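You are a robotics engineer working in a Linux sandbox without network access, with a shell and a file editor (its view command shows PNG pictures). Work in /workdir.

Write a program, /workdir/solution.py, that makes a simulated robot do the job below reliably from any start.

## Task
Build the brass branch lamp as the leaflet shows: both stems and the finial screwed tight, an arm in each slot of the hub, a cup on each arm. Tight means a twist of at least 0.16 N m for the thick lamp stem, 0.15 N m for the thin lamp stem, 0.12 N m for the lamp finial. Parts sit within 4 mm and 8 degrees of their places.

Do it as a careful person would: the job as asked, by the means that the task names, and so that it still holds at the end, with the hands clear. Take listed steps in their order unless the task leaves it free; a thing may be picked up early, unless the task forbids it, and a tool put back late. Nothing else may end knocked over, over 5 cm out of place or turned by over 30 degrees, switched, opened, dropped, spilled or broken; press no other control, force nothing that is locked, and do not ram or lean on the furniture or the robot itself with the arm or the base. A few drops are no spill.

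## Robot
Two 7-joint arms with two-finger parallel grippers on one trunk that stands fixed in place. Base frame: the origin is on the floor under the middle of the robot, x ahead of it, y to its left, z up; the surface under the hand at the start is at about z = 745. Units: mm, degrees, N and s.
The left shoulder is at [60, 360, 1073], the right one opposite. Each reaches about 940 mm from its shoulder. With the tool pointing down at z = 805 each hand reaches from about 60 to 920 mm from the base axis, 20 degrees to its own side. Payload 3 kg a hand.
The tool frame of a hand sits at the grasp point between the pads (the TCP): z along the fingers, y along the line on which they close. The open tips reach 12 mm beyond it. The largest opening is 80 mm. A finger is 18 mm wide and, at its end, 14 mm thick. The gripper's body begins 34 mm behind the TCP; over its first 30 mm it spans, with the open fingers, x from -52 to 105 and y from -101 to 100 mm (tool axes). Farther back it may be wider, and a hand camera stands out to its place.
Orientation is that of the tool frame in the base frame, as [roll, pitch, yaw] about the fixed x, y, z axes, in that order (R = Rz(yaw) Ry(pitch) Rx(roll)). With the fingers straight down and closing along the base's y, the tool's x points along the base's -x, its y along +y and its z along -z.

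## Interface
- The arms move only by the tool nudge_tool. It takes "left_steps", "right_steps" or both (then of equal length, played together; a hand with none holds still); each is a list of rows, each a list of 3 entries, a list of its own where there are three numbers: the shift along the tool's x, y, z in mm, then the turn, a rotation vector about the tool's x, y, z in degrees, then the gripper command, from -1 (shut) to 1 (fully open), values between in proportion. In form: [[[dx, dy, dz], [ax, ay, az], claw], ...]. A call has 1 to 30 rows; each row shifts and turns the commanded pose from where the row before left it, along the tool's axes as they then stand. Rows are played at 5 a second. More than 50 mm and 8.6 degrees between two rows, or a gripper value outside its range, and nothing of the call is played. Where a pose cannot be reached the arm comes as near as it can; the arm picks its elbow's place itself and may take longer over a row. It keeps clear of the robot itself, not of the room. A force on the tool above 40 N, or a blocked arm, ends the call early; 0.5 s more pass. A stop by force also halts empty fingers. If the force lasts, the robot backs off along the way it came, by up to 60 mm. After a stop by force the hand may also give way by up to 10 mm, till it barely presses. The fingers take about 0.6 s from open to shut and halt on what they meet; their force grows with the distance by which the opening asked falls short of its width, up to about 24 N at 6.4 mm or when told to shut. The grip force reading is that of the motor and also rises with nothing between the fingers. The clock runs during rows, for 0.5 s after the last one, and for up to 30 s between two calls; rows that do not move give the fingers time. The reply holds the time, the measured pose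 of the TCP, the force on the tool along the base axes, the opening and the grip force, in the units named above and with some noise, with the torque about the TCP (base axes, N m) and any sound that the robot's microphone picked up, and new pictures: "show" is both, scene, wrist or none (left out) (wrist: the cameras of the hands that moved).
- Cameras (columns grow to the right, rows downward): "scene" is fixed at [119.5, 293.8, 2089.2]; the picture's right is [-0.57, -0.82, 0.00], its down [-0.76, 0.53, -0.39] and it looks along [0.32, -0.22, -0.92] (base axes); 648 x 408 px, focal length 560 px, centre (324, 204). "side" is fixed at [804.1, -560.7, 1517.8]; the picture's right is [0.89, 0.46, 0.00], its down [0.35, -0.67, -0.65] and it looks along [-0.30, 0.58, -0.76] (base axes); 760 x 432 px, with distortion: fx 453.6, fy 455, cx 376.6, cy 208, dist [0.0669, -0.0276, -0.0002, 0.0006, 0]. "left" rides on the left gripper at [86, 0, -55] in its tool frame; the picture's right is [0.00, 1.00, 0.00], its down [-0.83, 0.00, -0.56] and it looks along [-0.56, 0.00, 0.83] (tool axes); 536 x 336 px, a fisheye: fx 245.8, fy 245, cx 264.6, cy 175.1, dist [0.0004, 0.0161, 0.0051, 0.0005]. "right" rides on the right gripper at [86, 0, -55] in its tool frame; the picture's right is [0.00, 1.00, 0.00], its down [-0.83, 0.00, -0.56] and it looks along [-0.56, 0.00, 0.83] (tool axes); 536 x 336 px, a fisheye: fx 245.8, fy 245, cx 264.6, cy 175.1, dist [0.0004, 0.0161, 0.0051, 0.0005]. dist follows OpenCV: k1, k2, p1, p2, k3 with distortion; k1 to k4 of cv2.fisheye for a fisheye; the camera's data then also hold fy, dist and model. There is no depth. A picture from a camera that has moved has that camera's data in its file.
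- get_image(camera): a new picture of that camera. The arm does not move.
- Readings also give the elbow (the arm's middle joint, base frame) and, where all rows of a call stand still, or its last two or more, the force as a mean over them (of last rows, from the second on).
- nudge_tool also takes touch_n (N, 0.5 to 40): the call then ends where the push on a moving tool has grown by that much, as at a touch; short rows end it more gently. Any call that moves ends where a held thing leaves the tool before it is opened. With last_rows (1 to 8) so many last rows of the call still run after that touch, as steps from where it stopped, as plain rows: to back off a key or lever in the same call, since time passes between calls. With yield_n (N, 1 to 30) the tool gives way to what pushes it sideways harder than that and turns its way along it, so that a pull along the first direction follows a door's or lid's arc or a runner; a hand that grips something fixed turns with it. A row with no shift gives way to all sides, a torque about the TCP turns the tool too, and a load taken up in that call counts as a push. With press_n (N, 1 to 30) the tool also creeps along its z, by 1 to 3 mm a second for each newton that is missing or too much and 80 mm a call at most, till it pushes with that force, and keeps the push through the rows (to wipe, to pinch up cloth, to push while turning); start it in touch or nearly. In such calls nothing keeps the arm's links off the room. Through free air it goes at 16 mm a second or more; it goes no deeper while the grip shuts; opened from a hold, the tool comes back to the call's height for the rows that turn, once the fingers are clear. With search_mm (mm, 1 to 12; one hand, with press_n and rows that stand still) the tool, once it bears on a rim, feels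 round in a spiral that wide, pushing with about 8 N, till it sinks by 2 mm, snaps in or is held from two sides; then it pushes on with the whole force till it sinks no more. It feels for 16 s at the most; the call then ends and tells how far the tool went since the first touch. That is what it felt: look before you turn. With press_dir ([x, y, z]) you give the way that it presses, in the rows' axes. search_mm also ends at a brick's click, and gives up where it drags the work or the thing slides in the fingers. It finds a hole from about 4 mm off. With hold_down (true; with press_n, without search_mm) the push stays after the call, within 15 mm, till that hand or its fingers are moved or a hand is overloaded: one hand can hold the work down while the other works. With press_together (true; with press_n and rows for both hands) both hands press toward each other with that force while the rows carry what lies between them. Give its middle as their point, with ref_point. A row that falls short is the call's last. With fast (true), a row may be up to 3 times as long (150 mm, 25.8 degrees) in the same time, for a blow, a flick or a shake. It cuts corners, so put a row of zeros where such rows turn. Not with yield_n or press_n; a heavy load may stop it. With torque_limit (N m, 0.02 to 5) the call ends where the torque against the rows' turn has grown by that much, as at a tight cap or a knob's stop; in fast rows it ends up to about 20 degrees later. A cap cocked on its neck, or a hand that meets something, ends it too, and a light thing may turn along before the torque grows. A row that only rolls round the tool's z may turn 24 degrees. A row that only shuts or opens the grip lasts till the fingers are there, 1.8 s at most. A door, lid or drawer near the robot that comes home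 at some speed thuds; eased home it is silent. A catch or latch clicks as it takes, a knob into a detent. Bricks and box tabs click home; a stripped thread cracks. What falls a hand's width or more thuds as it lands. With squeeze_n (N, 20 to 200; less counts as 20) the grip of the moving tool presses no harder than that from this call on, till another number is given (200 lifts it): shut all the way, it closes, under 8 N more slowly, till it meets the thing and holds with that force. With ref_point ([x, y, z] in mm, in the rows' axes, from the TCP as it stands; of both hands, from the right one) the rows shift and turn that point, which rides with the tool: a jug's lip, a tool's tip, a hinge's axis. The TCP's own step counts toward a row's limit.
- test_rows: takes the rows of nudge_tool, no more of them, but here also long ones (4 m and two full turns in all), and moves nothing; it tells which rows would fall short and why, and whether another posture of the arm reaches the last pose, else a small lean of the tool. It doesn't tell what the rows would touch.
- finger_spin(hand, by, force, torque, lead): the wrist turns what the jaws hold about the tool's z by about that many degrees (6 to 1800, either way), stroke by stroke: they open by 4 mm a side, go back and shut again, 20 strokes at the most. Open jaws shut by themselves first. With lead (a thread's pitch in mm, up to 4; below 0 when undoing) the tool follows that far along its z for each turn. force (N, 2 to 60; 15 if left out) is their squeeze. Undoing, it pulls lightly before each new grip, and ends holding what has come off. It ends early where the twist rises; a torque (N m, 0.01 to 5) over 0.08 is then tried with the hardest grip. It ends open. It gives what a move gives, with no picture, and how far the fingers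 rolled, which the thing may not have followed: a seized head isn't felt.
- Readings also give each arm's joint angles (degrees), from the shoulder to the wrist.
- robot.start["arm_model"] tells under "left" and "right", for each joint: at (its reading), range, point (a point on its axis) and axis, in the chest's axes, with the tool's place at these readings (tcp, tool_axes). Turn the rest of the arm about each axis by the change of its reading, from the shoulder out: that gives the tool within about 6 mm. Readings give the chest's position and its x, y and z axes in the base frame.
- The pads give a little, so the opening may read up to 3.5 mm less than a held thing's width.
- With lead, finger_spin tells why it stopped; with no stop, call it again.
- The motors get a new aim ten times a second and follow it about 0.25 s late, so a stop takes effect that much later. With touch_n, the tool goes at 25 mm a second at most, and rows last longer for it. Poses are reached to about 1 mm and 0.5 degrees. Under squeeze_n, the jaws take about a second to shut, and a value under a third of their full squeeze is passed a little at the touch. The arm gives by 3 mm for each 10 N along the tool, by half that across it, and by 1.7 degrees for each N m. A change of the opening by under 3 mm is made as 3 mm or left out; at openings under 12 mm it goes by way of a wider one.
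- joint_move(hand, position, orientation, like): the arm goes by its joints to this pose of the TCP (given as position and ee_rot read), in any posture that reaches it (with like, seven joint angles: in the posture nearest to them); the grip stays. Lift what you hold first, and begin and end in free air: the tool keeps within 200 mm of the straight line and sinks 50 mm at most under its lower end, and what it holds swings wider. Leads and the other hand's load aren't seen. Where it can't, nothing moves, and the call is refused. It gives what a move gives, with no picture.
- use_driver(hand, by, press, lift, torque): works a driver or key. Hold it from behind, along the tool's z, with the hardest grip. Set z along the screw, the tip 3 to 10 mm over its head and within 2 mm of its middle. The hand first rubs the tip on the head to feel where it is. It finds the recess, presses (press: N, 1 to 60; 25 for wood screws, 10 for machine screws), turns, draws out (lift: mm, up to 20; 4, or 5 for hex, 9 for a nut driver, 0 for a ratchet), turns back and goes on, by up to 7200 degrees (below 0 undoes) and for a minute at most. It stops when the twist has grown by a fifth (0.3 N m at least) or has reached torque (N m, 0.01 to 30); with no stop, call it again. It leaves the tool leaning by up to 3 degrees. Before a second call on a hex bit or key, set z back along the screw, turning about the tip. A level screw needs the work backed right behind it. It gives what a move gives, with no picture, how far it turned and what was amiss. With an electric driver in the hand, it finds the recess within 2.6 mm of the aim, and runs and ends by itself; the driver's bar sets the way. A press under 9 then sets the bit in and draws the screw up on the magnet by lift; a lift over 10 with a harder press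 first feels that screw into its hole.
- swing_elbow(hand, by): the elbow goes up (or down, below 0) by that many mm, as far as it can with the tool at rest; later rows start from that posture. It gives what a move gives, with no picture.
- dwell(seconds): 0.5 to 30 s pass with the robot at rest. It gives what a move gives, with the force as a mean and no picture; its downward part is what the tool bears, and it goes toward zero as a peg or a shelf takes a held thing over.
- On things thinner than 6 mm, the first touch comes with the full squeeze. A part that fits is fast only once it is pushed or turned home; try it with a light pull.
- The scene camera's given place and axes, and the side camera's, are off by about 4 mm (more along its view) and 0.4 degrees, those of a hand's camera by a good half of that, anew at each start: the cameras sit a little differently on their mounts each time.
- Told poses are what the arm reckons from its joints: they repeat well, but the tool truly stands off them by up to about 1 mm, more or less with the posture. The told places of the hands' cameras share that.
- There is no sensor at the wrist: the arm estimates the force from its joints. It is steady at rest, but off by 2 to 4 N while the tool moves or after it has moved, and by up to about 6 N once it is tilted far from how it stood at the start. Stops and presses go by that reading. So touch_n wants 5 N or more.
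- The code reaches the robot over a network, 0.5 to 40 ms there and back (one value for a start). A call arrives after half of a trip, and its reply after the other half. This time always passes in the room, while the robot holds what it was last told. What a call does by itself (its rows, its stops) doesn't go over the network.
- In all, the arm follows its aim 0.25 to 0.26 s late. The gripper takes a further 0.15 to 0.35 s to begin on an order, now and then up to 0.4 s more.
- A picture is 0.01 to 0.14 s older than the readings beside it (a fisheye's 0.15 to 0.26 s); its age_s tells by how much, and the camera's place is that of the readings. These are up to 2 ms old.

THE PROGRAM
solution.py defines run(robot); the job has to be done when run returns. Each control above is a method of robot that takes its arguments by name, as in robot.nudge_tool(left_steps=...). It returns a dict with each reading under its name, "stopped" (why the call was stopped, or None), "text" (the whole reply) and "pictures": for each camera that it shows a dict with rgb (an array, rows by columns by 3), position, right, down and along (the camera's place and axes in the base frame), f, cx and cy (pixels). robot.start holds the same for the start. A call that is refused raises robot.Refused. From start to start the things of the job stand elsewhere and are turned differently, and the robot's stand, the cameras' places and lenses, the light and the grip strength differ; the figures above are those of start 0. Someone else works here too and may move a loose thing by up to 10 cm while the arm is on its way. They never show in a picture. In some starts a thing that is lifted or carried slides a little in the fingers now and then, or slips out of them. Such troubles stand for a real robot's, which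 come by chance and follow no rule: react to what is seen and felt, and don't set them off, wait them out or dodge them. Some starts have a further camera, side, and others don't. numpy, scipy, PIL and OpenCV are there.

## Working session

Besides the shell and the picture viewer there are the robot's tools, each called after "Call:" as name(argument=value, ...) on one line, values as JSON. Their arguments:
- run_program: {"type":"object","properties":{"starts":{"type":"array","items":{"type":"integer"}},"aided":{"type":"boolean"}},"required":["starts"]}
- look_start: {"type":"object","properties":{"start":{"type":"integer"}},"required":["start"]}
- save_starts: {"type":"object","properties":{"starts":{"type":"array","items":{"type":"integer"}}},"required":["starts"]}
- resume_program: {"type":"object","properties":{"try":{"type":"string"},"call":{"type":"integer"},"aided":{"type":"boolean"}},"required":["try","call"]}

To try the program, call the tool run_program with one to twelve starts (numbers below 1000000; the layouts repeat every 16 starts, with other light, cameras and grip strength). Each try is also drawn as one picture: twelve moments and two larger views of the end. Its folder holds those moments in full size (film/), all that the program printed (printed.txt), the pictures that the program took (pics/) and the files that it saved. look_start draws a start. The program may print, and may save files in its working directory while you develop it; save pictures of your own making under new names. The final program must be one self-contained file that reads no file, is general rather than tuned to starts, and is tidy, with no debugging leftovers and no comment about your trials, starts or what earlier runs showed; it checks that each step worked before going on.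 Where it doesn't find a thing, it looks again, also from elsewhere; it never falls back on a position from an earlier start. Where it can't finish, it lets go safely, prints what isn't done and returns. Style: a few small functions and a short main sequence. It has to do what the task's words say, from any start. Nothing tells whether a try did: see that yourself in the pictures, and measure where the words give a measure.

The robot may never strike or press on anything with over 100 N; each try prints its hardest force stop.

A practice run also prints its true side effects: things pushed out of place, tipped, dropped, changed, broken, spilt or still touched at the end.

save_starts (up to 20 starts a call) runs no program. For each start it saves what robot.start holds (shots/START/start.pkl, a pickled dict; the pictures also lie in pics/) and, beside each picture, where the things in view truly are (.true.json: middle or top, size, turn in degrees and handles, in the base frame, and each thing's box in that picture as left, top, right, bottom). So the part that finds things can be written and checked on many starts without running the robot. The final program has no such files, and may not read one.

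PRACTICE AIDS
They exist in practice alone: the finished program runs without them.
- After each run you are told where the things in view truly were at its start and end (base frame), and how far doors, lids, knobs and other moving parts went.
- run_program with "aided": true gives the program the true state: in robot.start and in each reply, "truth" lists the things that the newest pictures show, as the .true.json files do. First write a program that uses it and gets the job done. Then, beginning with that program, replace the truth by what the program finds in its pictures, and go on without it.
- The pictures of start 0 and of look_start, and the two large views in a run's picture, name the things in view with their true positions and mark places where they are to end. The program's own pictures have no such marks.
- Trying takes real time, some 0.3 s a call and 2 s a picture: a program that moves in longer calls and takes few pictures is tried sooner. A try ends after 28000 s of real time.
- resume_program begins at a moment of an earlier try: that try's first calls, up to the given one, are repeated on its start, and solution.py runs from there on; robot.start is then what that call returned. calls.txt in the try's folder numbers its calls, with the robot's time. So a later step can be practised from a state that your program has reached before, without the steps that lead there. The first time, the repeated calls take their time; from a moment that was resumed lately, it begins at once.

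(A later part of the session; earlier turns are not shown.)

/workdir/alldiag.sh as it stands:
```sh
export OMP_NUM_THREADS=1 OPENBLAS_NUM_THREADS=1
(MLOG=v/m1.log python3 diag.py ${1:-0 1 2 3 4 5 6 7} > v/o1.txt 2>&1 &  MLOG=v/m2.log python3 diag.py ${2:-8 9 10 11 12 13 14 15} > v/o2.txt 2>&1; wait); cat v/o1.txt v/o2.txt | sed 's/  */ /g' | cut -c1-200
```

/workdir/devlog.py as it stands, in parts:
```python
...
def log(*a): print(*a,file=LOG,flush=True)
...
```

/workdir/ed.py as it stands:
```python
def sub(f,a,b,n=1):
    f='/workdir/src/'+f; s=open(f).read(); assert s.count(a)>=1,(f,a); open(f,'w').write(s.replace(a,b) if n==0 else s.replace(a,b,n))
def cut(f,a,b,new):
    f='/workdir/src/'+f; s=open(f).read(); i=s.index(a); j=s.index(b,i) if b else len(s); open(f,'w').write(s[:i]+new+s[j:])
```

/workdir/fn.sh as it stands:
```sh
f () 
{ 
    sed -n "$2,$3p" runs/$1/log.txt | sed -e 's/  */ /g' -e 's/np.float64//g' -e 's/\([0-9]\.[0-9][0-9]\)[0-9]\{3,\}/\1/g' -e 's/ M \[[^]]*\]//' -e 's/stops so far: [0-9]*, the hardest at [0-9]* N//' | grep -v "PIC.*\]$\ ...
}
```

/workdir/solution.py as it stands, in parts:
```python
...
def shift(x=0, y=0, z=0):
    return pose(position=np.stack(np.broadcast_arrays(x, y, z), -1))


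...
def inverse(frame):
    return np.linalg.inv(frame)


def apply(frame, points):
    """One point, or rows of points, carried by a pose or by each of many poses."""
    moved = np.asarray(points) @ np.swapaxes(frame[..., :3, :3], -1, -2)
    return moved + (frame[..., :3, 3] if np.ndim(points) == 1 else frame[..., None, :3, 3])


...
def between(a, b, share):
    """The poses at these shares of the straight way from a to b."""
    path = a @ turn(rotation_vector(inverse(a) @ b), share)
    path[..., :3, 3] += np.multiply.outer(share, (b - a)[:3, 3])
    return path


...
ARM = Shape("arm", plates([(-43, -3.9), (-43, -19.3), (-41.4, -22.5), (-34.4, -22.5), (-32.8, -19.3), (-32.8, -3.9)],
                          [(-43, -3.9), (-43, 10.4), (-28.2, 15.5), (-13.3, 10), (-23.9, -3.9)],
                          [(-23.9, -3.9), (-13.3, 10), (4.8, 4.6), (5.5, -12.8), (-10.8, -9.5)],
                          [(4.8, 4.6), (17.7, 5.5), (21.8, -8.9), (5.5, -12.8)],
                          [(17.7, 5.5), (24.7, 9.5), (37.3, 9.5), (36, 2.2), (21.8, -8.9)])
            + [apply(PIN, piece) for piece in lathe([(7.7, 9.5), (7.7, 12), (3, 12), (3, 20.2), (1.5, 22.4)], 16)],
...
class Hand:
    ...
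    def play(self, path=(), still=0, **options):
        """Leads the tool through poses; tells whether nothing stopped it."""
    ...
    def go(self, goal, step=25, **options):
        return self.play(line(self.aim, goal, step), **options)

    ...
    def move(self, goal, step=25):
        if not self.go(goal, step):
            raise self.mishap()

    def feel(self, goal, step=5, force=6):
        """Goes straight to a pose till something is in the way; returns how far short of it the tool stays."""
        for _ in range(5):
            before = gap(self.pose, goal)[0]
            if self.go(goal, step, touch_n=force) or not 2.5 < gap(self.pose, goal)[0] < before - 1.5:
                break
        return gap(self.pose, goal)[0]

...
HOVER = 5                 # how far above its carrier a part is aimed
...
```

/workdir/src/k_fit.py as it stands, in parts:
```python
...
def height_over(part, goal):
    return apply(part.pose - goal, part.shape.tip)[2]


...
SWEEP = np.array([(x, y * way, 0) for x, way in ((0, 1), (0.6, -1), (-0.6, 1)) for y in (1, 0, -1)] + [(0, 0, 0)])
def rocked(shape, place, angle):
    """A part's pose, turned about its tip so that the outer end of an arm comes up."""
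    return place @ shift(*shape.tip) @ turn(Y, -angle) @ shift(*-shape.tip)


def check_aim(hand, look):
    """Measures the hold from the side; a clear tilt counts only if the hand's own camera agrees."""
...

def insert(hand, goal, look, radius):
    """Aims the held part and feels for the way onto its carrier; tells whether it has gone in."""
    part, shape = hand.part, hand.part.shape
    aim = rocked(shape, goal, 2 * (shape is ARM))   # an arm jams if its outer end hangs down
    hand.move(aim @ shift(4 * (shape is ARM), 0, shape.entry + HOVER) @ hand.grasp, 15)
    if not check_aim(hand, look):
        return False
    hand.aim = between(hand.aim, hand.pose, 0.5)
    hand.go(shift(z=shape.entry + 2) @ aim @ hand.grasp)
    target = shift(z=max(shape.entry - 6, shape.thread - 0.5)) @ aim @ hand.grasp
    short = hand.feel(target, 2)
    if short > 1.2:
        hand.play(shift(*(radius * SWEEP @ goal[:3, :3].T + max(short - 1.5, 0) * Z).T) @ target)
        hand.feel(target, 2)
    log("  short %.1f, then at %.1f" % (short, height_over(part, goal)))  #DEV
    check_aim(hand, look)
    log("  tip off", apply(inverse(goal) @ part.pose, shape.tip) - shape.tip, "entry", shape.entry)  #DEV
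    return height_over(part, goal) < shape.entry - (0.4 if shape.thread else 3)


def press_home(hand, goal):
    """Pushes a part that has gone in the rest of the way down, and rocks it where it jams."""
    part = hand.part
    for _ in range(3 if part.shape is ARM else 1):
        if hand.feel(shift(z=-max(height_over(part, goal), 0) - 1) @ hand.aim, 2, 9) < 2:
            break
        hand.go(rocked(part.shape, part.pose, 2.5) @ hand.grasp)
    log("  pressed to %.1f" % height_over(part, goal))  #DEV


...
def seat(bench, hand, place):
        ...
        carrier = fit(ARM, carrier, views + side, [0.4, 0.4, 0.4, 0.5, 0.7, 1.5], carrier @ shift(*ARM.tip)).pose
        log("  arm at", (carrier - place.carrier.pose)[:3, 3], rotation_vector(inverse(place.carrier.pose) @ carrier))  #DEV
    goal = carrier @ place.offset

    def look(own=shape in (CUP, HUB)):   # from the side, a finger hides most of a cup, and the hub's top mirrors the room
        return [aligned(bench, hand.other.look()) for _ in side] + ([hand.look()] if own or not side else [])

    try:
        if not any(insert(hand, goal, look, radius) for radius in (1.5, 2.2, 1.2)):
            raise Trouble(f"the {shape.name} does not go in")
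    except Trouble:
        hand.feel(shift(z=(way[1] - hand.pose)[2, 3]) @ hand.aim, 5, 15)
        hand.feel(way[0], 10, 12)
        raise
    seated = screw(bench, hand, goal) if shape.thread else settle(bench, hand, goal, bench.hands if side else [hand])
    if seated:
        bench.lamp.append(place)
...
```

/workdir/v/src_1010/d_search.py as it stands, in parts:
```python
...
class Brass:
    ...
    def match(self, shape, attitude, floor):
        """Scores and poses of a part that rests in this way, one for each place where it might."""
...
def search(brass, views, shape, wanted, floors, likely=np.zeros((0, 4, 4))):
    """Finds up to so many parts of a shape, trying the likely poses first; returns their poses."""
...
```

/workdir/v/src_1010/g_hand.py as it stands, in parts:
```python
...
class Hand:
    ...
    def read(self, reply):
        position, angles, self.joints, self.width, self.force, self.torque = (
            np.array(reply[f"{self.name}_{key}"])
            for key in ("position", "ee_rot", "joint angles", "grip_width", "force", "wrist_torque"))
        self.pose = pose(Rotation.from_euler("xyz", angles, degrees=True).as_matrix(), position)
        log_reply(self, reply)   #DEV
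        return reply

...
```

View /workdir/runs/035_start49/film.png

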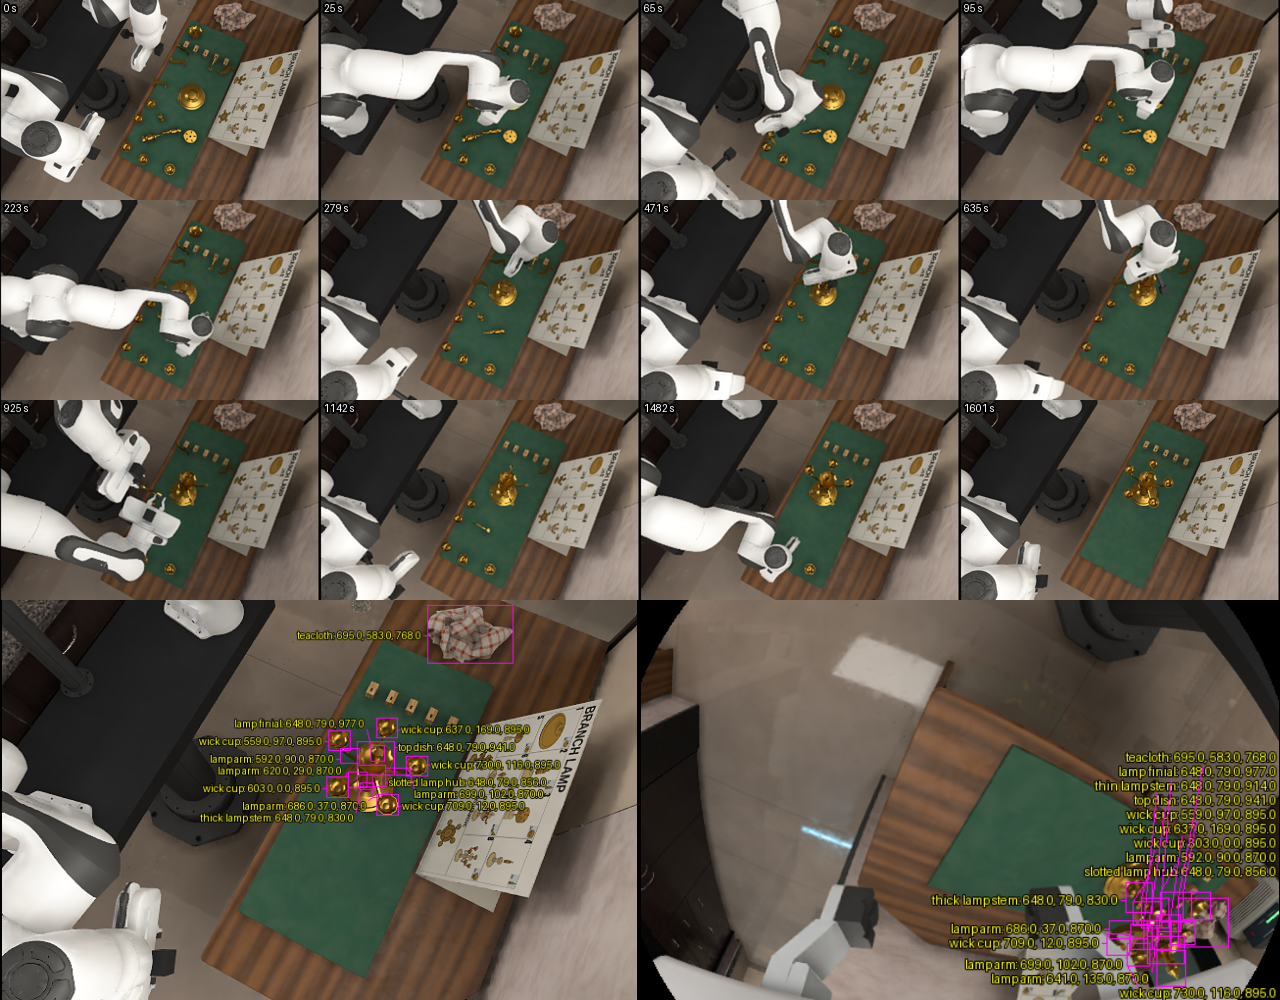

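```bash
cd /workdir; . ./fn.sh; grep -n "^seat\|^fetch" runs/035_start49/log.txt | cut -c1-100 | sed -n 10,24p; n=$(grep -n "^seat" runs/035_start49/log.txt | awk -F: '$1<986{n=$1} END{print n}'); f 035_start49 $n 990 190
```

```text
455:fetch finial [646.   79.3 953. ] yaw -168.0 tilt 0.0 direct [array([1.2]), array([1.4])]
494:seat finial left [646.   79.3 953. ] yaw -168.0 tilt 0.0
553:fetch arm [699.6 102.  870.2] yaw 24.4 tilt 0.0 direct [array([1.9, 1.6, 2.7, inf, inf]), array(
590:seat arm left [699.6 102.  870.2] yaw 24.4 tilt 0.0
639:fetch arm [685.6  35.7 870.2] yaw -47.6 tilt 0.0 direct [array([inf, inf, inf, inf, inf]), array
679:seat arm right [685.6  35.7 870.2] yaw -47.6 tilt 0.0
720:fetch arm [641.  136.8 870.2] yaw 96.4 tilt 0.0 direct [array([1.9, 1.4, 1. , 0.9, 0.7]), array(
785:seat arm left [641.  136.8 870.2] yaw 96.4 tilt 0.0
827:fetch arm [617.7  28.9 870.2] yaw -119.6 tilt 0.0 direct [array([41.9, 42.1, 42.6, 43.5,  inf]),
912:seat arm right [617.7  28.9 870.2] yaw -119.6 tilt 0.0
1068:fetch arm [618.5  28.7 870.2] yaw -119.6 tilt 0.0 direct [array([41.9, 42.1, 42.5, 43.5,  inf])
1130:seat arm right [618.5  28.7 870.2] yaw -119.6 tilt 0.0
1199:fetch arm [591.1  90.9 870.2] yaw 168.4 tilt 0.0 direct [array([4.2, 3.3, 3.4, 3.5, inf]), arra
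1264:seat arm left [591.1  90.9 870.2] yaw 168.4 tilt 0.0
1306:fetch cup [636.6 169.1 882.2] yaw 96.4 tilt 0.0 direct [array([2.2]), array([48.1])]
seat arm right [617.7 28.9 870.2] yaw -119.6 tilt 0.0
 #434 l t1042.8 [ 494.9 60.5 1130.1] [179.4, 45.1, -179.9] F [ 0.3 -1.7 0.1] w 17.9 0.0 q [ 33 -18 4 140 -54 32 79] 
 #435 l t1044.7 [ 487.1 420.7 1070.7] [-179.9, -0.3, -85.5] F [-0.4 -2.4 0.6] w 17.9 0.0 q [ -8 -20 0 140 0 60 86] 
 #436 r t1047.6 [550.3 32.8 984.2] [179.8, 29.7, -118.1] F [1.5 0.5 1. ] w 3.9 23.0 q [ 68 14 -29 124 49 22 -63] 
 #437 r t1048.7 [550.7 32.9 933.8] [179.9, 29.7, -118.1] F [ 0.7 -0.8 0.8] w 3.9 22.8 q [ 66 20 -26 123 62 20 -74] 
 lamp right support 0.74 154 moved [ 1.1 -0.6 -0. ] to [647.5 78.8]
 hold arm support 0.77 79 change [-0.4 0.7 0.4] [-0.5 1.2 -0.5]
 arm [554.5 37.8 932.8] yaw -119.5 tilt 0.2 | middle-truth [ 1.3 -0.7 -0.3] true yaw -118.0 tilt 1
 #439 l t1050.4 [ 487.3 420.2 1070.6] [179.9, 0.1, -85.4] F [ 0.5 -2.1 0.8] w 79.8 0.0 q [ -8 -20 0 140 0 60 87] 
 peek left rating 0.4 cost 8.5 eye [508.5 283.7 917.1] tilt 51
 #440 l t1057.7 [557.1 200.4 949.5] [-179.7, 50.9, 120.4] F [ 1.3 -1.9 3.4] w 79.8 0.1 q [ 12 2 1 142 95 35 -130] 
 lamp left support 0.74 167 moved [-0.4 -1.4 -0.3] to [647.1 77.4]
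 hold arm support 0.76 109 change [-1.2 0.8 0.1] [-0.4 -0.2 -0.8]
 arm [554.3 39.2 933.3] yaw -118.6 tilt 0.3 | middle-truth [1.1 0.7 0.2] true yaw -118.0 tilt 1
 #442 r t1059.8 [613.9 20.1 897.5] [-179.7, 27.3, -119.2] F [ 0.5 -1.8 0.2] w 3.9 23.0 q [ 60 31 -26 112 61 25 -74] 
 lamp left support 0.73 162 moved [-0.4 -1.3 -0.2] to [647.1 77.5]
 hold arm support 0.75 43 change [1.1 0.1 0.2] [-0.3 -0.2 -0.2]
 arm [617.1 25.6 896.1] yaw -119.5 tilt 1.9 | middle-truth [-0.1 0. -0. ] true yaw -119.0 tilt 1
 #444 r t1061.5 [616.5 22.7 894.9] [-179.7, 27.3, -119.2] F [ 1.4 -2.1 0.2] w 3.9 23.1 q [ 59 31 -25 111 61 25 -74] 
 #445 r t1062.7 [615.7 23. 890.6] [-179.7, 27.3, -119.2] F [ 0.1 -1.4 0.1] w 3.9 22.8 q [ 59 32 -25 111 62 25 -74] stopped in row 4 (right hand): the force on the tool changed by as muc 
 #446 r t1063.9 [615.6 22.6 890. ] [-179.7, 27.3, -119.2] F [-0.2 -1.2 0.1] w 3.9 23.0 q [ 59 32 -25 111 62 25 -74] stopped in row 3 (right hand): the force on the tool changed by as muc 
 #447 r t1066.4 [615.5 22.8 889.9] [179.9, 26.9, -119.8] F [-2.5 -4.5 1.9] w 3.9 22.9 q [ 59 32 -25 111 61 25 -73] 
 #448 r t1067.5 [615.6 22.9 889.9] [179.9, 26.8, -119.8] F [-1.3 -4.9 1. ] w 3.9 22.9 q [ 59 32 -25 111 61 25 -73] stopped in row 2 (right hand): the force on the tool changed by as muc 
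 short 3.9, then at 16.7
 lamp left support 0.74 167 moved [-0.3 -1.2 -0.4] to [647.2 77.5]
 hold arm support 0.62 24 change [0.1 0. 0.1] [ 0.7 -1. -0.1]
 arm [618.8 28.3 888.4] yaw -120.1 tilt 1.4 | middle-truth [-0.4 -1.2 -0.7] true yaw -120.0 tilt 2
 tip off [ 0.6 0.5 17.3] entry 19.3
 #450 r t1069.0 [615.4 22.3 897.5] [179.6, 26.3, -119.5] F [ 1.8 -0.5 -1.4] w 3.9 22.9 q [ 59 31 -26 112 59 26 -72] 
 lamp left support 0.73 158 moved [-0.2 -1.2 -0.3] to [647.3 77.6]
 hold arm support 0.67 32 change [ 0. 0. -0.1] [ 0.2 1. -0.2]
 arm [618.5 27.7 895.9] yaw -119.6 tilt 2.8 | middle-truth [ 0.3 -0.9 -0.2] true yaw -119.0 tilt 2
 #452 r t1070.5 [616.6 24. 893.7] [179.2, 27.2, -119.7] F [ 0. -2.4 0.6] w 3.9 23.4 q [ 58 32 -24 111 61 26 -73] 
 #453 r t1072.0 [616.3 24.3 890.1] [179.2, 27.3, -119.6] F [ 1.7 -1.1 -0.2] w 3.9 23.0 q [ 58 32 -24 111 61 26 -74] stopped in row 4 (right hand): the force on the tool changed by as muc 
 #454 r t1073.1 [616.8 23.9 889.3] [178.9, 27.3, -119.7] F [ 1. -0.8 -0.6] w 3.9 23.4 q [ 58 32 -24 111 61 26 -74] stopped in row 2 (right hand): the force on the tool changed by as muc 
 #455 r t1075.6 [615.8 24.5 888.4] [179.2, 27.1, -119.7] F [ 0.7 -0.6 2.5] w 3.9 22.7 q [ 58 32 -23 111 61 25 -74] 
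 #456 r t1076.3 [615.9 24.1 888. ] [179.2, 27.2, -119.6] F [ 0.3 -1. 4. ] w 3.9 22.8 q [ 57 32 -23 111 61 25 -74] 
 short 3.1, then at 15.1
 lamp left support 0.73 157 moved [-0.1 -1.1 -0.4] to [647.4 77.6]
 hold arm support 0.67 29 change [-0.2 0. -0.6] [ 0.2 -4.2 -0.1]
 arm [618.9 29.5 887.5] yaw -119.6 tilt 2.3 | middle-truth [-0.3 -1.1 -0.4] true yaw -119.0 tilt 3
 lamp left support 0.74 162 moved [-0.2 -1.1 -0.4] to [647.3 77.6]
 hold arm support 0.83 98 change [-0.6 0.2 -0.3] [-0.2 -4.9 -1. ]
 arm [619. 30.1 887.6] yaw -118.6 tilt 3.0 | middle-truth [-0.2 0.6 0.6] true yaw -119.0 tilt 4
 tip off [-2.7 -1.3 19.4] entry 19.3
 #460 r t1080.0 [614.4 20.7 896.5] [178.8, 21.8, -120.8] F [ 0.9 -0.4 0.5] w 3.9 23.1 q [ 61 32 -28 110 51 30 -63] 
 lamp left support 0.72 155 moved [-0.2 -1.3 -0.3] to [647.3 77.5]
 hold arm support 0.77 43 change [-0. 0. -0.] [-0.2 -0.9 -0. ]
 arm [617.5 26.6 895.6] yaw -119.6 tilt 1.5 | middle-truth [ 0.4 0. -0.5] true yaw -120.0 tilt 2
 #462 r t1081.5 [615.4 22.7 893.5] [179.3, 21.5, -120.6] F [ 1.6 -0.1 -0.2] w 3.9 23.2 q [ 61 32 -28 110 51 30 -63] 
 #463 r t1082.8 [615.2 22.8 889.4] [179.3, 21.5, -120.6] F [ 0.3 -0.2 1.6] w 3.9 23.2 q [ 61 33 -28 110 52 29 -63] stopped in row 4 (right hand): the force on the tool changed by as muc 
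 #464 r t1083.9 [615.4 22.7 889.5] [178.9, 21.1, -120.7] F [ 0.7 -0.3 0.8] w 3.9 22.7 q [ 61 33 -28 110 51 30 -63] stopped in row 2 (right hand): the force on the tool changed by as muc 
 #465 r t1086.4 [615.4 22.8 889.2] [179.0, 21.5, -120.9] F [-2.7 -4. 3. ] w 3.9 22.9 q [ 61 33 -28 110 51 29 -63] 
 #466 r t1087.3 [615.7 22.7 888.9] [179.1, 21.8, -120.7] F [-3.5 -4.4 5.4] w 3.9 22.8 q [ 60 33 -27 110 52 29 -64] 
 short 3.8, then at 16.8
 lamp left support 0.72 154 moved [-0.3 -0.8 -0.3] to [647.2 78. ]
 hold arm support 0.64 27 change [0.1 0. 0. ] [ 0.1 0.1 -0.1]
 arm [618.8 28.6 887.9] yaw -119.5 tilt 1.6 | middle-truth [-0.4 0. -0.2] true yaw -120.0 tilt 2
 tip off [ 0.5 -0.2 16.7] entry 19.3
 #468 r t1089.0 [616.9 23.1 892.1] [179.2, 21.4, -121.0] F [ 0.3 -0.6 0.7] w 3.9 23.2 q [ 61 33 -28 110 51 30 -62] 
 #469 r t1092.7 [551. 33.9 934.1] [-179.7, 29.5, -118.4] F [ 1.1 -0.6 0.1] w 3.9 23.0 q [ 63 19 -22 123 59 18 -71] 
TROUBLE the arm does not go in
 #470 l t1093.6 [557.1 200.4 949.6] [-179.6, 50.9, 120.4] F [ 0.8 -1.4 2.6] w 79.8 0.0 q [ 12 2 1 142 95 35 -130] 
 #471 r t1094.5 [550.8 33.9 934.1] [-179.7, 29.5, -118.4] F [ 1.2 -0.7 0.2] w 3.9 23.4 q [ 63 19 -22 123 59 18 -71] 
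put down [ 628.6 -120.4 774.3] yaw 0.0 tilt 2.0 1.39 -2.70
```

```bash
cd /workdir; cat > armstat.py <<'EOF'
import re,sys,glob,numpy as np
np.set_printoptions(precision=1,suppress=True,linewidth=200)
num=lambda s:np.array([float(x) for x in s.split()])
rows=[]
for d in sorted(g for a in sys.argv[1:] for g in glob.glob('runs/%s_*/log.txt'%a)):
    L=open(d).read().split('\n'); i=0; out=None
    for i,l in enumerate(L):
        if l.startswith('seat arm'):
            yaw=np.radians(float(re.search(r'yaw (\S+)',l).group(1))); R=np.array([[np.cos(yaw),np.sin(yaw),0],[-np.sin(yaw),np.cos(yaw),0],[0,0,1]])
            out=[d[5:16],l.split()[2][0],'%4.0f'%np.degrees(yaw)]; calls=[]; g=0
        elif out is not None:
            m=re.match(r'\s+#\d+ (\w) t\S+ \[([^]]*)\] \[[^]]*\] F \[([^]]*)\].* w (\S+) (\S+) q',l)
            if m and m.group(1)==out[1]: calls.append((num(m.group(2)),num(m.group(3)),'stopped' in l)); g=max(g,float(m.group(5)))
            if 'hold arm' in l and 'short' not in out[-1]: base=len(calls)
            if l.startswith('  short'):
                s=re.findall(r'-?[\d.]+',l); out.append('| short %s at %s dF %s'%(s[0],s[1],R@(calls[-1][1]-calls[base][1])))
            if 'tip off' in l: out.append('tip '+str(num(re.search(r'\[([^]]*)\]',l).group(1))))
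            if 'pressed to' in l: out.append('P'+l.split()[-1]+' dF '+str(R@(calls[-1][1]-calls[base][1])))
            if l.startswith(('CHECK','TROUBLE')): print(*out[:3],'g%.0f'%g,*out[3:],l[:3] if l[0]=='T' else ''); out=None
EOF
python3 armstat.py 033 034 035 | sed 's/  */ /g; s/\[ /[/g; s/short /s/g' | cut -c1-230
```

```text
033_start38 l 36 g42 | s1.5 at 13.5 dF [0.9 0.2 -0.3] tip [0.7 -0.4 13.4] P1.6 dF [3.9 -0.4 -0.9] 
033_start38 r -36 g42 | s0.4 at 12.8 dF [0.1 0.1 1.3] tip [0.2 0.3 12.8] P1.3 dF [2.8 -2.6 2.6] 
033_start38 l 108 g42 | s1.0 at 14.0 dF [-2.3 0.6 0.3] tip [-0.2 0.8 14.1] P0.3 dF [2. 0.9 0.4] 
033_start38 r -108 g42 | s1.0 at 13.2 dF [-1.5 3.2 1.6] tip [0.9 1.3 12.8] P0.6 dF [-0.6 1.6 3.4] 
033_start38 l 180 g41 | s0.4 at 13.0 dF [-0.4 0.9 -0.2] tip [0.6 -0.1 13.1] P0.5 dF [1.3 0.2 -1.9] 
033_start40 l 36 g40 | s0.5 at 13.9 dF [-0.5 -1.9 -0.1] tip [0.5 -0.6 13.8] P-0.3 dF [3.2 -2.9 0.6] 
033_start40 r -36 g40 | s0.9 at 12.9 dF [1.1 0.5 -2.1] tip [1. -0.3 12.3] P0.5 dF [4.5 -0.5 -1.9] 
033_start40 l 108 g41 | s0.4 at 13.0 dF [-0.1 -0.2 1.4] tip [0.3 -0.1 12.5] P1.3 dF [2.9 0.3 2.9] 
033_start40 r -108 g40 | s0.4 at 13.6 dF [2. 0.7 2.8] tip [0.7 0.1 12.6] P-0.5 dF [3.4 2.2 2.7] 
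033_start40 l 180 g40 | s1.0 at 13.7 dF [-0.9 1.7 -0.4] tip [0.9 0.8 12.9] P-0.2 dF [-1.4 3.4 1.2] 
033_start41 l 34 g24 | s0.8 at 14.2 dF [3.8 2.8 1.3] tip [0.5 0.8 13.8] P11.6 dF [2.9 0.7 0.4] P6.4 dF [5.2 2.1 0.3] 
033_start41 r -38 g24 | s0.5 at 13.2 dF [0.5 -0.1 0.8] tip [0.2 -0.5 13.9] P0.6 dF [1.4 -0. 3.2] 
033_start41 l 106 g24 | s1.2 at 13.0 dF [-0.6 0.6 0. ] tip [-1.3 0.1 18.6] | s0.4 at 12.9 dF [-0. 0.9 -0.2] tip [0.1 -0.1 12.9] P12.2 dF [4.5 0.6 0.4] 
033_start41 r -110 g24 | s0.3 at 13.5 dF [-0.5 -0.7 -0.7] tip [0.4 0.2 13. ] P0.7 dF [2.7 -2.5 1.8] 
033_start41 l 178 g24 | s0.5 at 13.2 dF [0.5 1.6 -1.4] tip [0.1 0.3 13.2] P0.4 dF [-0.4 1.1 1.5] 
033_start42 r -31 g37 | s0.7 at 12.9 dF [-3.1 1. 0.2] tip [-0.4 0.5 13.1] P1.3 dF [-0.5 2.2 1.3] 
033_start42 l 41 g38 | s0.9 at 13.2 dF [2.1 -0.3 0.2] tip [0.8 -0.3 12.9] P0.1 dF [3.6 -2.3 -0.8] 
033_start42 r -103 g38 | s0.3 at 13.3 dF [-0.5 1.1 -0.3] tip [-0. -0.2 13.1] P1.2 dF [4.1 3.2 1. ] 
033_start42 l 113 g37 | s5.0 at 13.3 dF [1.5 -0.5 -1.2] tip [1. -1. 13.5] P-0.4 dF [1.8 -2.5 -0.2] 
033_start42 r -175 g37 | s0.5 at 13.7 dF [1. 0.2 0.3] tip [0.4 -0.3 13.5] P0.6 dF [1.1 0.4 3.5] 
034_start44 r -36 g33 | s0.5 at 14.0 dF [-1.1 1.4 0. ] tip [0.1 0.2 13.9] P-0.7 dF [2.7 2.9 0.5] 
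034_start44 l 36 g32 | s0.9 at 13.8 dF [1.3 0.4 1.3] tip [0.1 -0.6 15.3] P14.7 dF [5.8 -2.5 -2.3] 
034_start44 r -108 g32 | s0.4 at 13.1 dF [-0.3 -0.8 -0.2] tip [0.3 0.2 12.6] P-0.2 dF [0.4 0. 3.2] 
034_start44 l 108 g33 | s0.7 at 13.3 dF [-1.1 -0.5 0.4] tip [0.7 -1. 12.8] P-0.0 dF [-0.1 -0.1 3.2] 
034_start44 l -180 g33 | s3.5 at 16.6 dF [4.1 -2. 5.7] tip [0.8 -0.6 16.4] | s5.1 at 15.5 dF [1.7 -4.4 -3.1] tip [0.9 -0.9 15.9] P2.1 dF [6.3 -6.9 -0.9] 
034_start45 l 17 g26 | s0.9 at 13.1 dF [0.6 -1.2 0.1] tip [0.2 0.6 12.9] P0.0 dF [0.2 -1. 1.2] 
034_start45 r -55 g26 | s0.3 at 13.2 dF [-1.7 0.5 1.3] tip [0.7 0.2 12.5] P1.3 dF [-0.9 -0.8 3.7] 
034_start45 l 89 g27 | s0.6 at 13.8 dF [1.7 -0.7 0.5] tip [0.6 -0.4 13.5] P0.3 dF [4.7 0.3 0. ] 
034_start45 r -127 g26 | s0.3 at 13.1 dF [-1. -0.8 0.4] tip [-0.3 -0.2 14.1] P0.7 dF [0.3 0.9 1.5] 
034_start45 l 161 g27 | s4.3 at 15.5 dF [2.4 1.8 2.3] tip [-0.4 1. 17.5] | s4.3 at 14.9 dF [3.1 3. 5.2] tip [0.3 1.9 17. ] | s3.2 at 16.9 dF [0.9 3.4 2.6] tip [-1.4 0.9 19.4] TRO
034_start45 l 161 g27 | s0.8 at 12.9 dF [-0.6 -0.6 1.2] tip [1.3 0.9 12.5] P13.4 dF [2.9 0.5 0.5] 
034_start46 l 36 g21 | s0.3 at 13.2 dF [0.4 -1. 0.6] tip [-0.2 -0.8 13.8] P-0.0 dF [1.3 -0.2 3.1] 
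034_start46 r -36 g22 | s0.4 at 13.2 dF [0. 1.1 1. ] tip [0. -0.3 13.2] P0.6 dF [-0. 1.9 2. ] 
034_start46 l 108 g22 | s0.6 at 13.8 dF [0.6 2.9 0.6] tip [0.4 0.3 13.4] P-0.7 dF [0.8 1.3 1.2] 
034_start46 r -108 g21 | s0.8 at 14.0 dF [-2. 0.5 0.9] tip [0.6 0.2 13.2] P-0.9 dF [2.6 1.1 1.8] 
034_start46 l 180 g21 | s0.8 at 13.9 dF [2.2 -1.9 -0.6] tip [1.6 -0.5 12.7] P-0.8 dF [7.5 -2.2 -0.4] 
034_start47 l 34 g24 | s1.1 at 14.2 dF [-1.4 -1.8 0. ] tip [0.5 -0.9 14.1] P-1.1 dF [1. -2.1 0.2] 
034_start47 r -38 g23 | s0.8 at 14.2 dF [-1.4 1.1 -0.7] tip [0.2 0.2 14.5] P0.2 dF [-1.7 -1.6 2.7] 
034_start47 l 106 g23 | s0.6 at 13.2 dF [-0.4 0. 1.9] tip [0.4 -1.2 13.4] P0.5 dF [2.8 -1.2 2.7] 
034_start47 r -110 g24 | s0.6 at 13.5 dF [3. -1.8 1.2] tip [0.5 0.5 13.1] P0.6 dF [5.1 -2.2 2.9] 
034_start47 l 178 g24 | s0.4 at 13.2 dF [1.5 0.8 1.4] tip [2.2 0.3 11.8] P0.4 dF [2.1 1. -2.5] 
035_start48 l 24 g41 | s0.1 at 13.4 dF [-1.1 0.7 1.2] tip [-0.3 0. 13.6] P13.1 dF [4.4 -3.7 -0.9] 
035_start48 r -48 g41 | s0.3 at 13.0 dF [-0.1 0.1 0.9] tip [1. 0.1 12.9] P0.5 dF [1. 0.6 0.7] 
035_start48 l 96 g42 | s0.4 at 12.8 dF [-0.2 1.5 -0.5] tip [0.4 0.1 12.7] P0.7 dF [4.1 3.4 0.2] 
035_start48 r -120 g42 | s0.8 at 13.0 dF [0.8 0.1 0.5] tip [1.4 -0.2 12.8] P0.9 dF [3.7 -0.2 3.3] 
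035_start48 l 168 g41 | s0.4 at 13.3 dF [-0.1 1.8 -0.8] tip [2.2 0.2 12.4] P-0.4 dF [4.6 0. -0.4] 
035_start49 l 24 g24 | s0.5 at 13.5 dF [0.2 -2.3 -1. ] tip [-0.6 -0.8 15.9] P0.4 dF [-1.8 -0.2 0. ] 
035_start49 r -48 g23 | s0.7 at 13.4 dF [-0.8 -1.8 -0.7] tip [0.8 -0.2 14. ] P0.3 dF [-0.3 -1.9 2.2] 
035_start49 l 96 g24 | s0.9 at 12.4 dF [-1.3 -0.8 0.5] tip [0.5 -0.7 12.9] P1.4 dF [1.4 -1.1 4. ] 
035_start49 r -120 g23 | s3.9 at 16.7 dF [3.8 -1. 0.8] tip [0.6 0.5 17.3] | s3.1 at 15.1 dF [-1.4 -0.4 3.4] tip [-2.7 -1.3 19.4] | s3.8 at 16.8 dF [6.3 -2.3 5.6] tip [0.5 -0.2 16.7] TRO
035_start49 r -120 g24 | s3.2 at 15.4 dF [0.2 1. 4.1] tip [-2. -0.2 19.1] | s0.9 at 13.9 dF [1.3 -1.1 0.6] tip [-0.1 -0.8 14.4] P12.3 dF [4.3 -2.3 -0.2] 
035_start49 l 168 g23 | s0.7 at 12.9 dF [1. 1. 0.5] tip [1.8 0. 12.6] P1.3 dF [4.4 -0.7 1.6] 
035_start50 l 18 g41 | s0.5 at 13.1 dF [0.2 0.4 0.5] tip [-0.1 -0.2 13.6] P0.8 dF [-0.6 -0.1 2.6] 
035_start50 r -54 g41 | s0.6 at 13.2 dF [0.6 -2.3 -0.3] tip [0.8 -0.2 14. ] P0.1 dF [0.8 -1.9 0.9] 
035_start50 l 90 g42 | s0.2 at 13.4 dF [-1.5 -2.4 0.7] tip [-0.4 -0.1 13.7] P0.4 dF [0.5 -0.9 -2.1] 
035_start50 r -126 g41 | s0.4 at 13.6 dF [-0.6 -0.1 1.3] tip [-0.2 -0.2 13.6] P0.0 dF [2. 1.1 -0.1] 
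035_start50 l 162 g41 | s0.3 at 13.4 dF [-0.2 0.3 0.6] tip [0.3 0.7 13.2] P1.6 dF [4.7 -0.5 0.1] 
035_start59 l 31 g23 | s1.4 at 13.4 dF [3.2 1.4 1. ] tip [0.2 0.7 13.7] P0.4 dF [2. 1.4 3. ] 
035_start59 r -41 g23 | s0.7 at 13.3 dF [-0.6 1.2 1. ] tip [0.8 0.5 12.5] P10.8 dF [2.5 1.1 0.3] P3.0 dF [-0.6 1. 1. ] 
035_start59 l 103 g23 | s2.4 at 14.3 dF [2.5 1. 1.3] tip [-1. 0.7 17.8] | s0.5 at 13.0 dF [0. -0.8 0.7] tip [0.7 0.1 11.5] P0.9 dF [4.8 3.4 4.2] 
035_start59 r -113 g22 | s0.8 at 12.9 dF [-0.4 -1.3 0.9] tip [0.3 -0.5 12.2] P-0.1 dF [2.3 0.5 0.8] 
035_start59 l 175 g22 | s0.8 at 13.8 dF [0.1 0.3 -0.6] tip [1.6 0.6 12.9] P-0.9 dF [4.8 -0.5 -2.3] 
```

```bash
cd /workdir; grep -H "TROUBLE\|UNEXP" runs/029*/log.txt runs/03[345]*/log.txt | cut -c1-120; grep -H "see support" runs/029*/log.txt runs/03[345]*/log.txt | sed -e 's/np.float64//g' | awk '{gsub(/[(),]/,"",$6); if ($6+0>4 || $4+0<0.6) print}' | cut -c1-140
cat > /tmp/e2.py <<'EOF'
from ed import *
cut('k_fit.py','def insert(hand, goal, look, radius):','def press_home(hand, goal):','''def lower(hand, aim, radius):
    """Lowers the held part till it has entered, feeling round if it meets a rim; returns how it is pushed aside there."""
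    shape = hand.part.shape
    hand.aim = between(hand.aim, hand.pose, 0.5)
    hand.go(shift(z=shape.entry + 2) @ aim @ hand.grasp)
    unloaded, target = hand.force, shift(z=max(shape.entry - 6, shape.thread - 0.5)) @ aim @ hand.grasp
    short = hand.feel(target, 2)
    if short > 1.2:
        hand.play(shift(*(radius * SWEEP @ aim[:3, :3].T + max(short - 1.5, 0) * Z).T) @ target)
        hand.feel(target, 2)
    log("  short %.1f, then at %.1f" % (short, height_over(hand.part, aim)))  #DEV
    return (hand.force - unloaded)[:2]


def insert(hand, goal, look):
    """Aims the held part and lowers it onto its carrier; tells whether it has gone in."""
    part, shape = hand.part, hand.part.shape
    aim = rocked(shape, goal @ shift(x=0.5), 2) if shape is ARM else goal   # an arm jams if its outer end hangs down
    for radius in (1.5, 2.2, 1.2):
        hand.move(aim @ shift(3.5 * (shape is ARM), 0, shape.entry + HOVER) @ hand.grasp, 15)
        if check_aim(hand, look):
            push = lower(hand, aim, radius)
            check_aim(hand, look)
            log("  tip off", apply(inverse(goal) @ part.pose, shape.tip) - shape.tip, "entry", shape.entry)  #DEV
            if height_over(part, goal) < shape.entry - (0.4 if shape.thread else 3):
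                return True
            aim = shift(*np.clip(push / 5, -1, 1)) @ aim   # a chamfer pushes toward the middle of the hole
    return False


''')
sub('k_fit.py','''        if not any(insert(hand, goal, look, radius) for radius in (1.5, 2.2, 1.2)):''','''        if not insert(hand, goal, look):''')
EOF
PYTHONPATH=. python3 /tmp/e2.py; python3 build.py final; awk 'length>130{n++} END{print n, "long lines"}' solution.py; python3 -m pyflakes solution.py 2>&1 | head
```

```text
runs/029_start3/log.txt:TROUBLE the hub does not sit right
runs/029_start3/log.txt:TROUBLE the cup is not where it was
runs/029_start3/log.txt:TROUBLE the cup is not where it was
runs/029_start3/log.txt:TROUBLE the cup has slipped out
runs/029_start4/log.txt:TROUBLE the thick stem has slipped out
runs/029_start4/log.txt:TROUBLE the thick stem is not where it was
runs/029_start4/log.txt:TROUBLE the hub does not sit right
runs/029_start4/log.txt:TROUBLE the arm has slipped out
runs/029_start4/log.txt:TROUBLE the arm is not where it was
runs/029_start4/log.txt:TROUBLE the arm is not where it was
runs/029_start5/log.txt:TROUBLE the arm has slipped out
runs/029_start5/log.txt:TROUBLE the cup is not where it was
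runs/029_start7/log.txt:TROUBLE the arm was not gripped
runs/029_start7/log.txt:TROUBLE the arm was not gripped
runs/029_start7/log.txt:TROUBLE the right arm was stopped on its way
runs/033_start42/log.txt:TROUBLE the hub does not sit right
runs/034_start44/log.txt:TROUBLE the arm was not gripped
runs/034_start45/log.txt:TROUBLE the arm has slipped out
runs/034_start45/log.txt:TROUBLE the arm does not go in
runs/034_start45/log.txt:TROUBLE the cup does not sit right
runs/035_start49/log.txt:TROUBLE the thin stem has slipped out
runs/035_start49/log.txt:TROUBLE the arm does not go in
runs/029_start3/log.txt: see support 0.54 moved 2.0175649329455534 (6.378344968176399))
runs/029_start3/log.txt: see support 0.55 moved 3.044456336440011 (2.5060855617727418))
runs/029_start4/log.txt: see support 0.09 moved 2.4503659500064363 (7.850030684432584))
runs/029_start4/log.txt: see support 0.38 moved 0.6769035098108966 (1.078759728304958))
runs/029_start4/log.txt: see support 0.49 moved 1.059738440043499 (1.4145934299982357))
runs/029_start5/log.txt: see support 0.03 moved 15.198042451851858 (13.171513468114615))
runs/029_start7/log.txt: see support 0.77 moved 4.954574748981422 (0.591184947027218))
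runs/033_start42/log.txt: see support 0.57 moved 0.5435335322632265 (2.3862791280775406))
runs/034_start45/log.txt: see support 0.89 moved 4.590136685814956 (0.42126334574582774))
runs/035_start48/log.txt: see support 0.54 moved 0.6014693149864149 (2.641787381178966))
runs/035_start49/log.txt: see support 0.54 moved 0.7621825037881187 (0.6755133147856931))
1692 lines
5 long lines
python3.13: No module named pyflakes
```

```bash
cd /workdir; cat > lint.py <<'EOF'
import ast,re,collections
s=open('solution.py').read(); t=ast.parse(s)
loads=collections.Counter(n.id for n in ast.walk(t) if isinstance(n,ast.Name) and isinstance(n.ctx,ast.Load))
attrs=collections.Counter(n.attr for n in ast.walk(t) if isinstance(n,ast.Attribute) and isinstance(n.ctx,ast.Load))
for n in ast.walk(t):
    if isinstance(n,(ast.FunctionDef,ast.ClassDef)) and not loads[n.name] and not attrs[n.name] and not n.name.startswith('__'): print('unused def',n.name)
    if isinstance(n,ast.Attribute) and isinstance(n.ctx,ast.Store) and not attrs[n.attr]: print('unused attr',n.attr)
    if isinstance(n,(ast.Import,ast.ImportFrom)):
        for a in n.names:
            if not loads[a.asname or a.name]: print('unused import',a.name)
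    if isinstance(n,ast.FunctionDef):
        l={m.id for m in ast.walk(n) if isinstance(m,ast.Name) and isinstance(m.ctx,ast.Load)}
        for m in ast.walk(n):
            if isinstance(m,ast.Name) and isinstance(m.ctx,ast.Store) and m.id not in l and m.id!='_': print('unused local',n.name,m.id)
            if isinstance(m,ast.arg) and m.arg not in l and m.arg!='self': print('unused arg',n.name,m.arg)
        if n.end_lineno-n.lineno>28: print('long fn',n.name,n.end_lineno-n.lineno)
for n in t.body:
    if isinstance(n,ast.Assign):
        for m in ast.walk(n):
            if isinstance(m,ast.Name) and isinstance(m.ctx,ast.Store) and not loads[m.id]: print('unused const',m.id)
for i,l in enumerate(s.split('\n'),1):
    if len(l)>130: print('long',i,len(l),l.strip()[:150])
    if re.search(r'\b(log|tru|brief|checkpoint|open)\(',l): print('dev?',i,l)
print(len(re.findall(r'\n\n\n\n',s)),'triple blanks')
EOF
python3 lint.py; bash alldiag.sh "0 7" "10 13"
```

```text
long fn travel 36
unused local survey change
long fn seat 33
unused attr torque
long 190 131 CUP = Shape("cup", lathe([(12, 0), (12, 1.6), (6.5, 4), (6.5, 8)]) + lathe([(6.7, 8), (13.5, 12.1), (19.1, 18.9), (22, 26.6)], 10),
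long 360 131 change = change + np.linalg.solve(slopes.T @ slopes + prior, slopes.T @ np.concatenate(errors) - prior[:, :6] @ change)[:6]
long 477 133 votes += sample(np.float32(np.where((green > 1.25 * red + 3) & (green > 1.1 * blue), 1, -1) * view.open), view.project(grid))
long 1049 131 keep = (np.maximum(ideal, tools)[:, 2, 2] < -0.4) & (np.abs(levelling) < 25) & ((np.abs(levelling) > 2) | (options[:, 2] == 0))
long 1367 132 costs = sight_costs(target, tools, [as_balls(part.cloud[::2]) for part in bench.lamp if part not in (place, place.carrier)], 30)
0 triple blanks
--- start 0 [671. 79.]
The lamp is built.
 sim 1241 cpu 52 {}
--- start 7 [671. 79.]
The lamp is built.
 sim 1300 cpu 56 {(421, 'l', 'arm'): -1.4}
--- start 10 [571. 29.]
The lamp is built.
 sim 1185 cpu 52 {}
--- start 13 [621. 129.]
The lamp is built.
 sim 1215 cpu 53 {}
```

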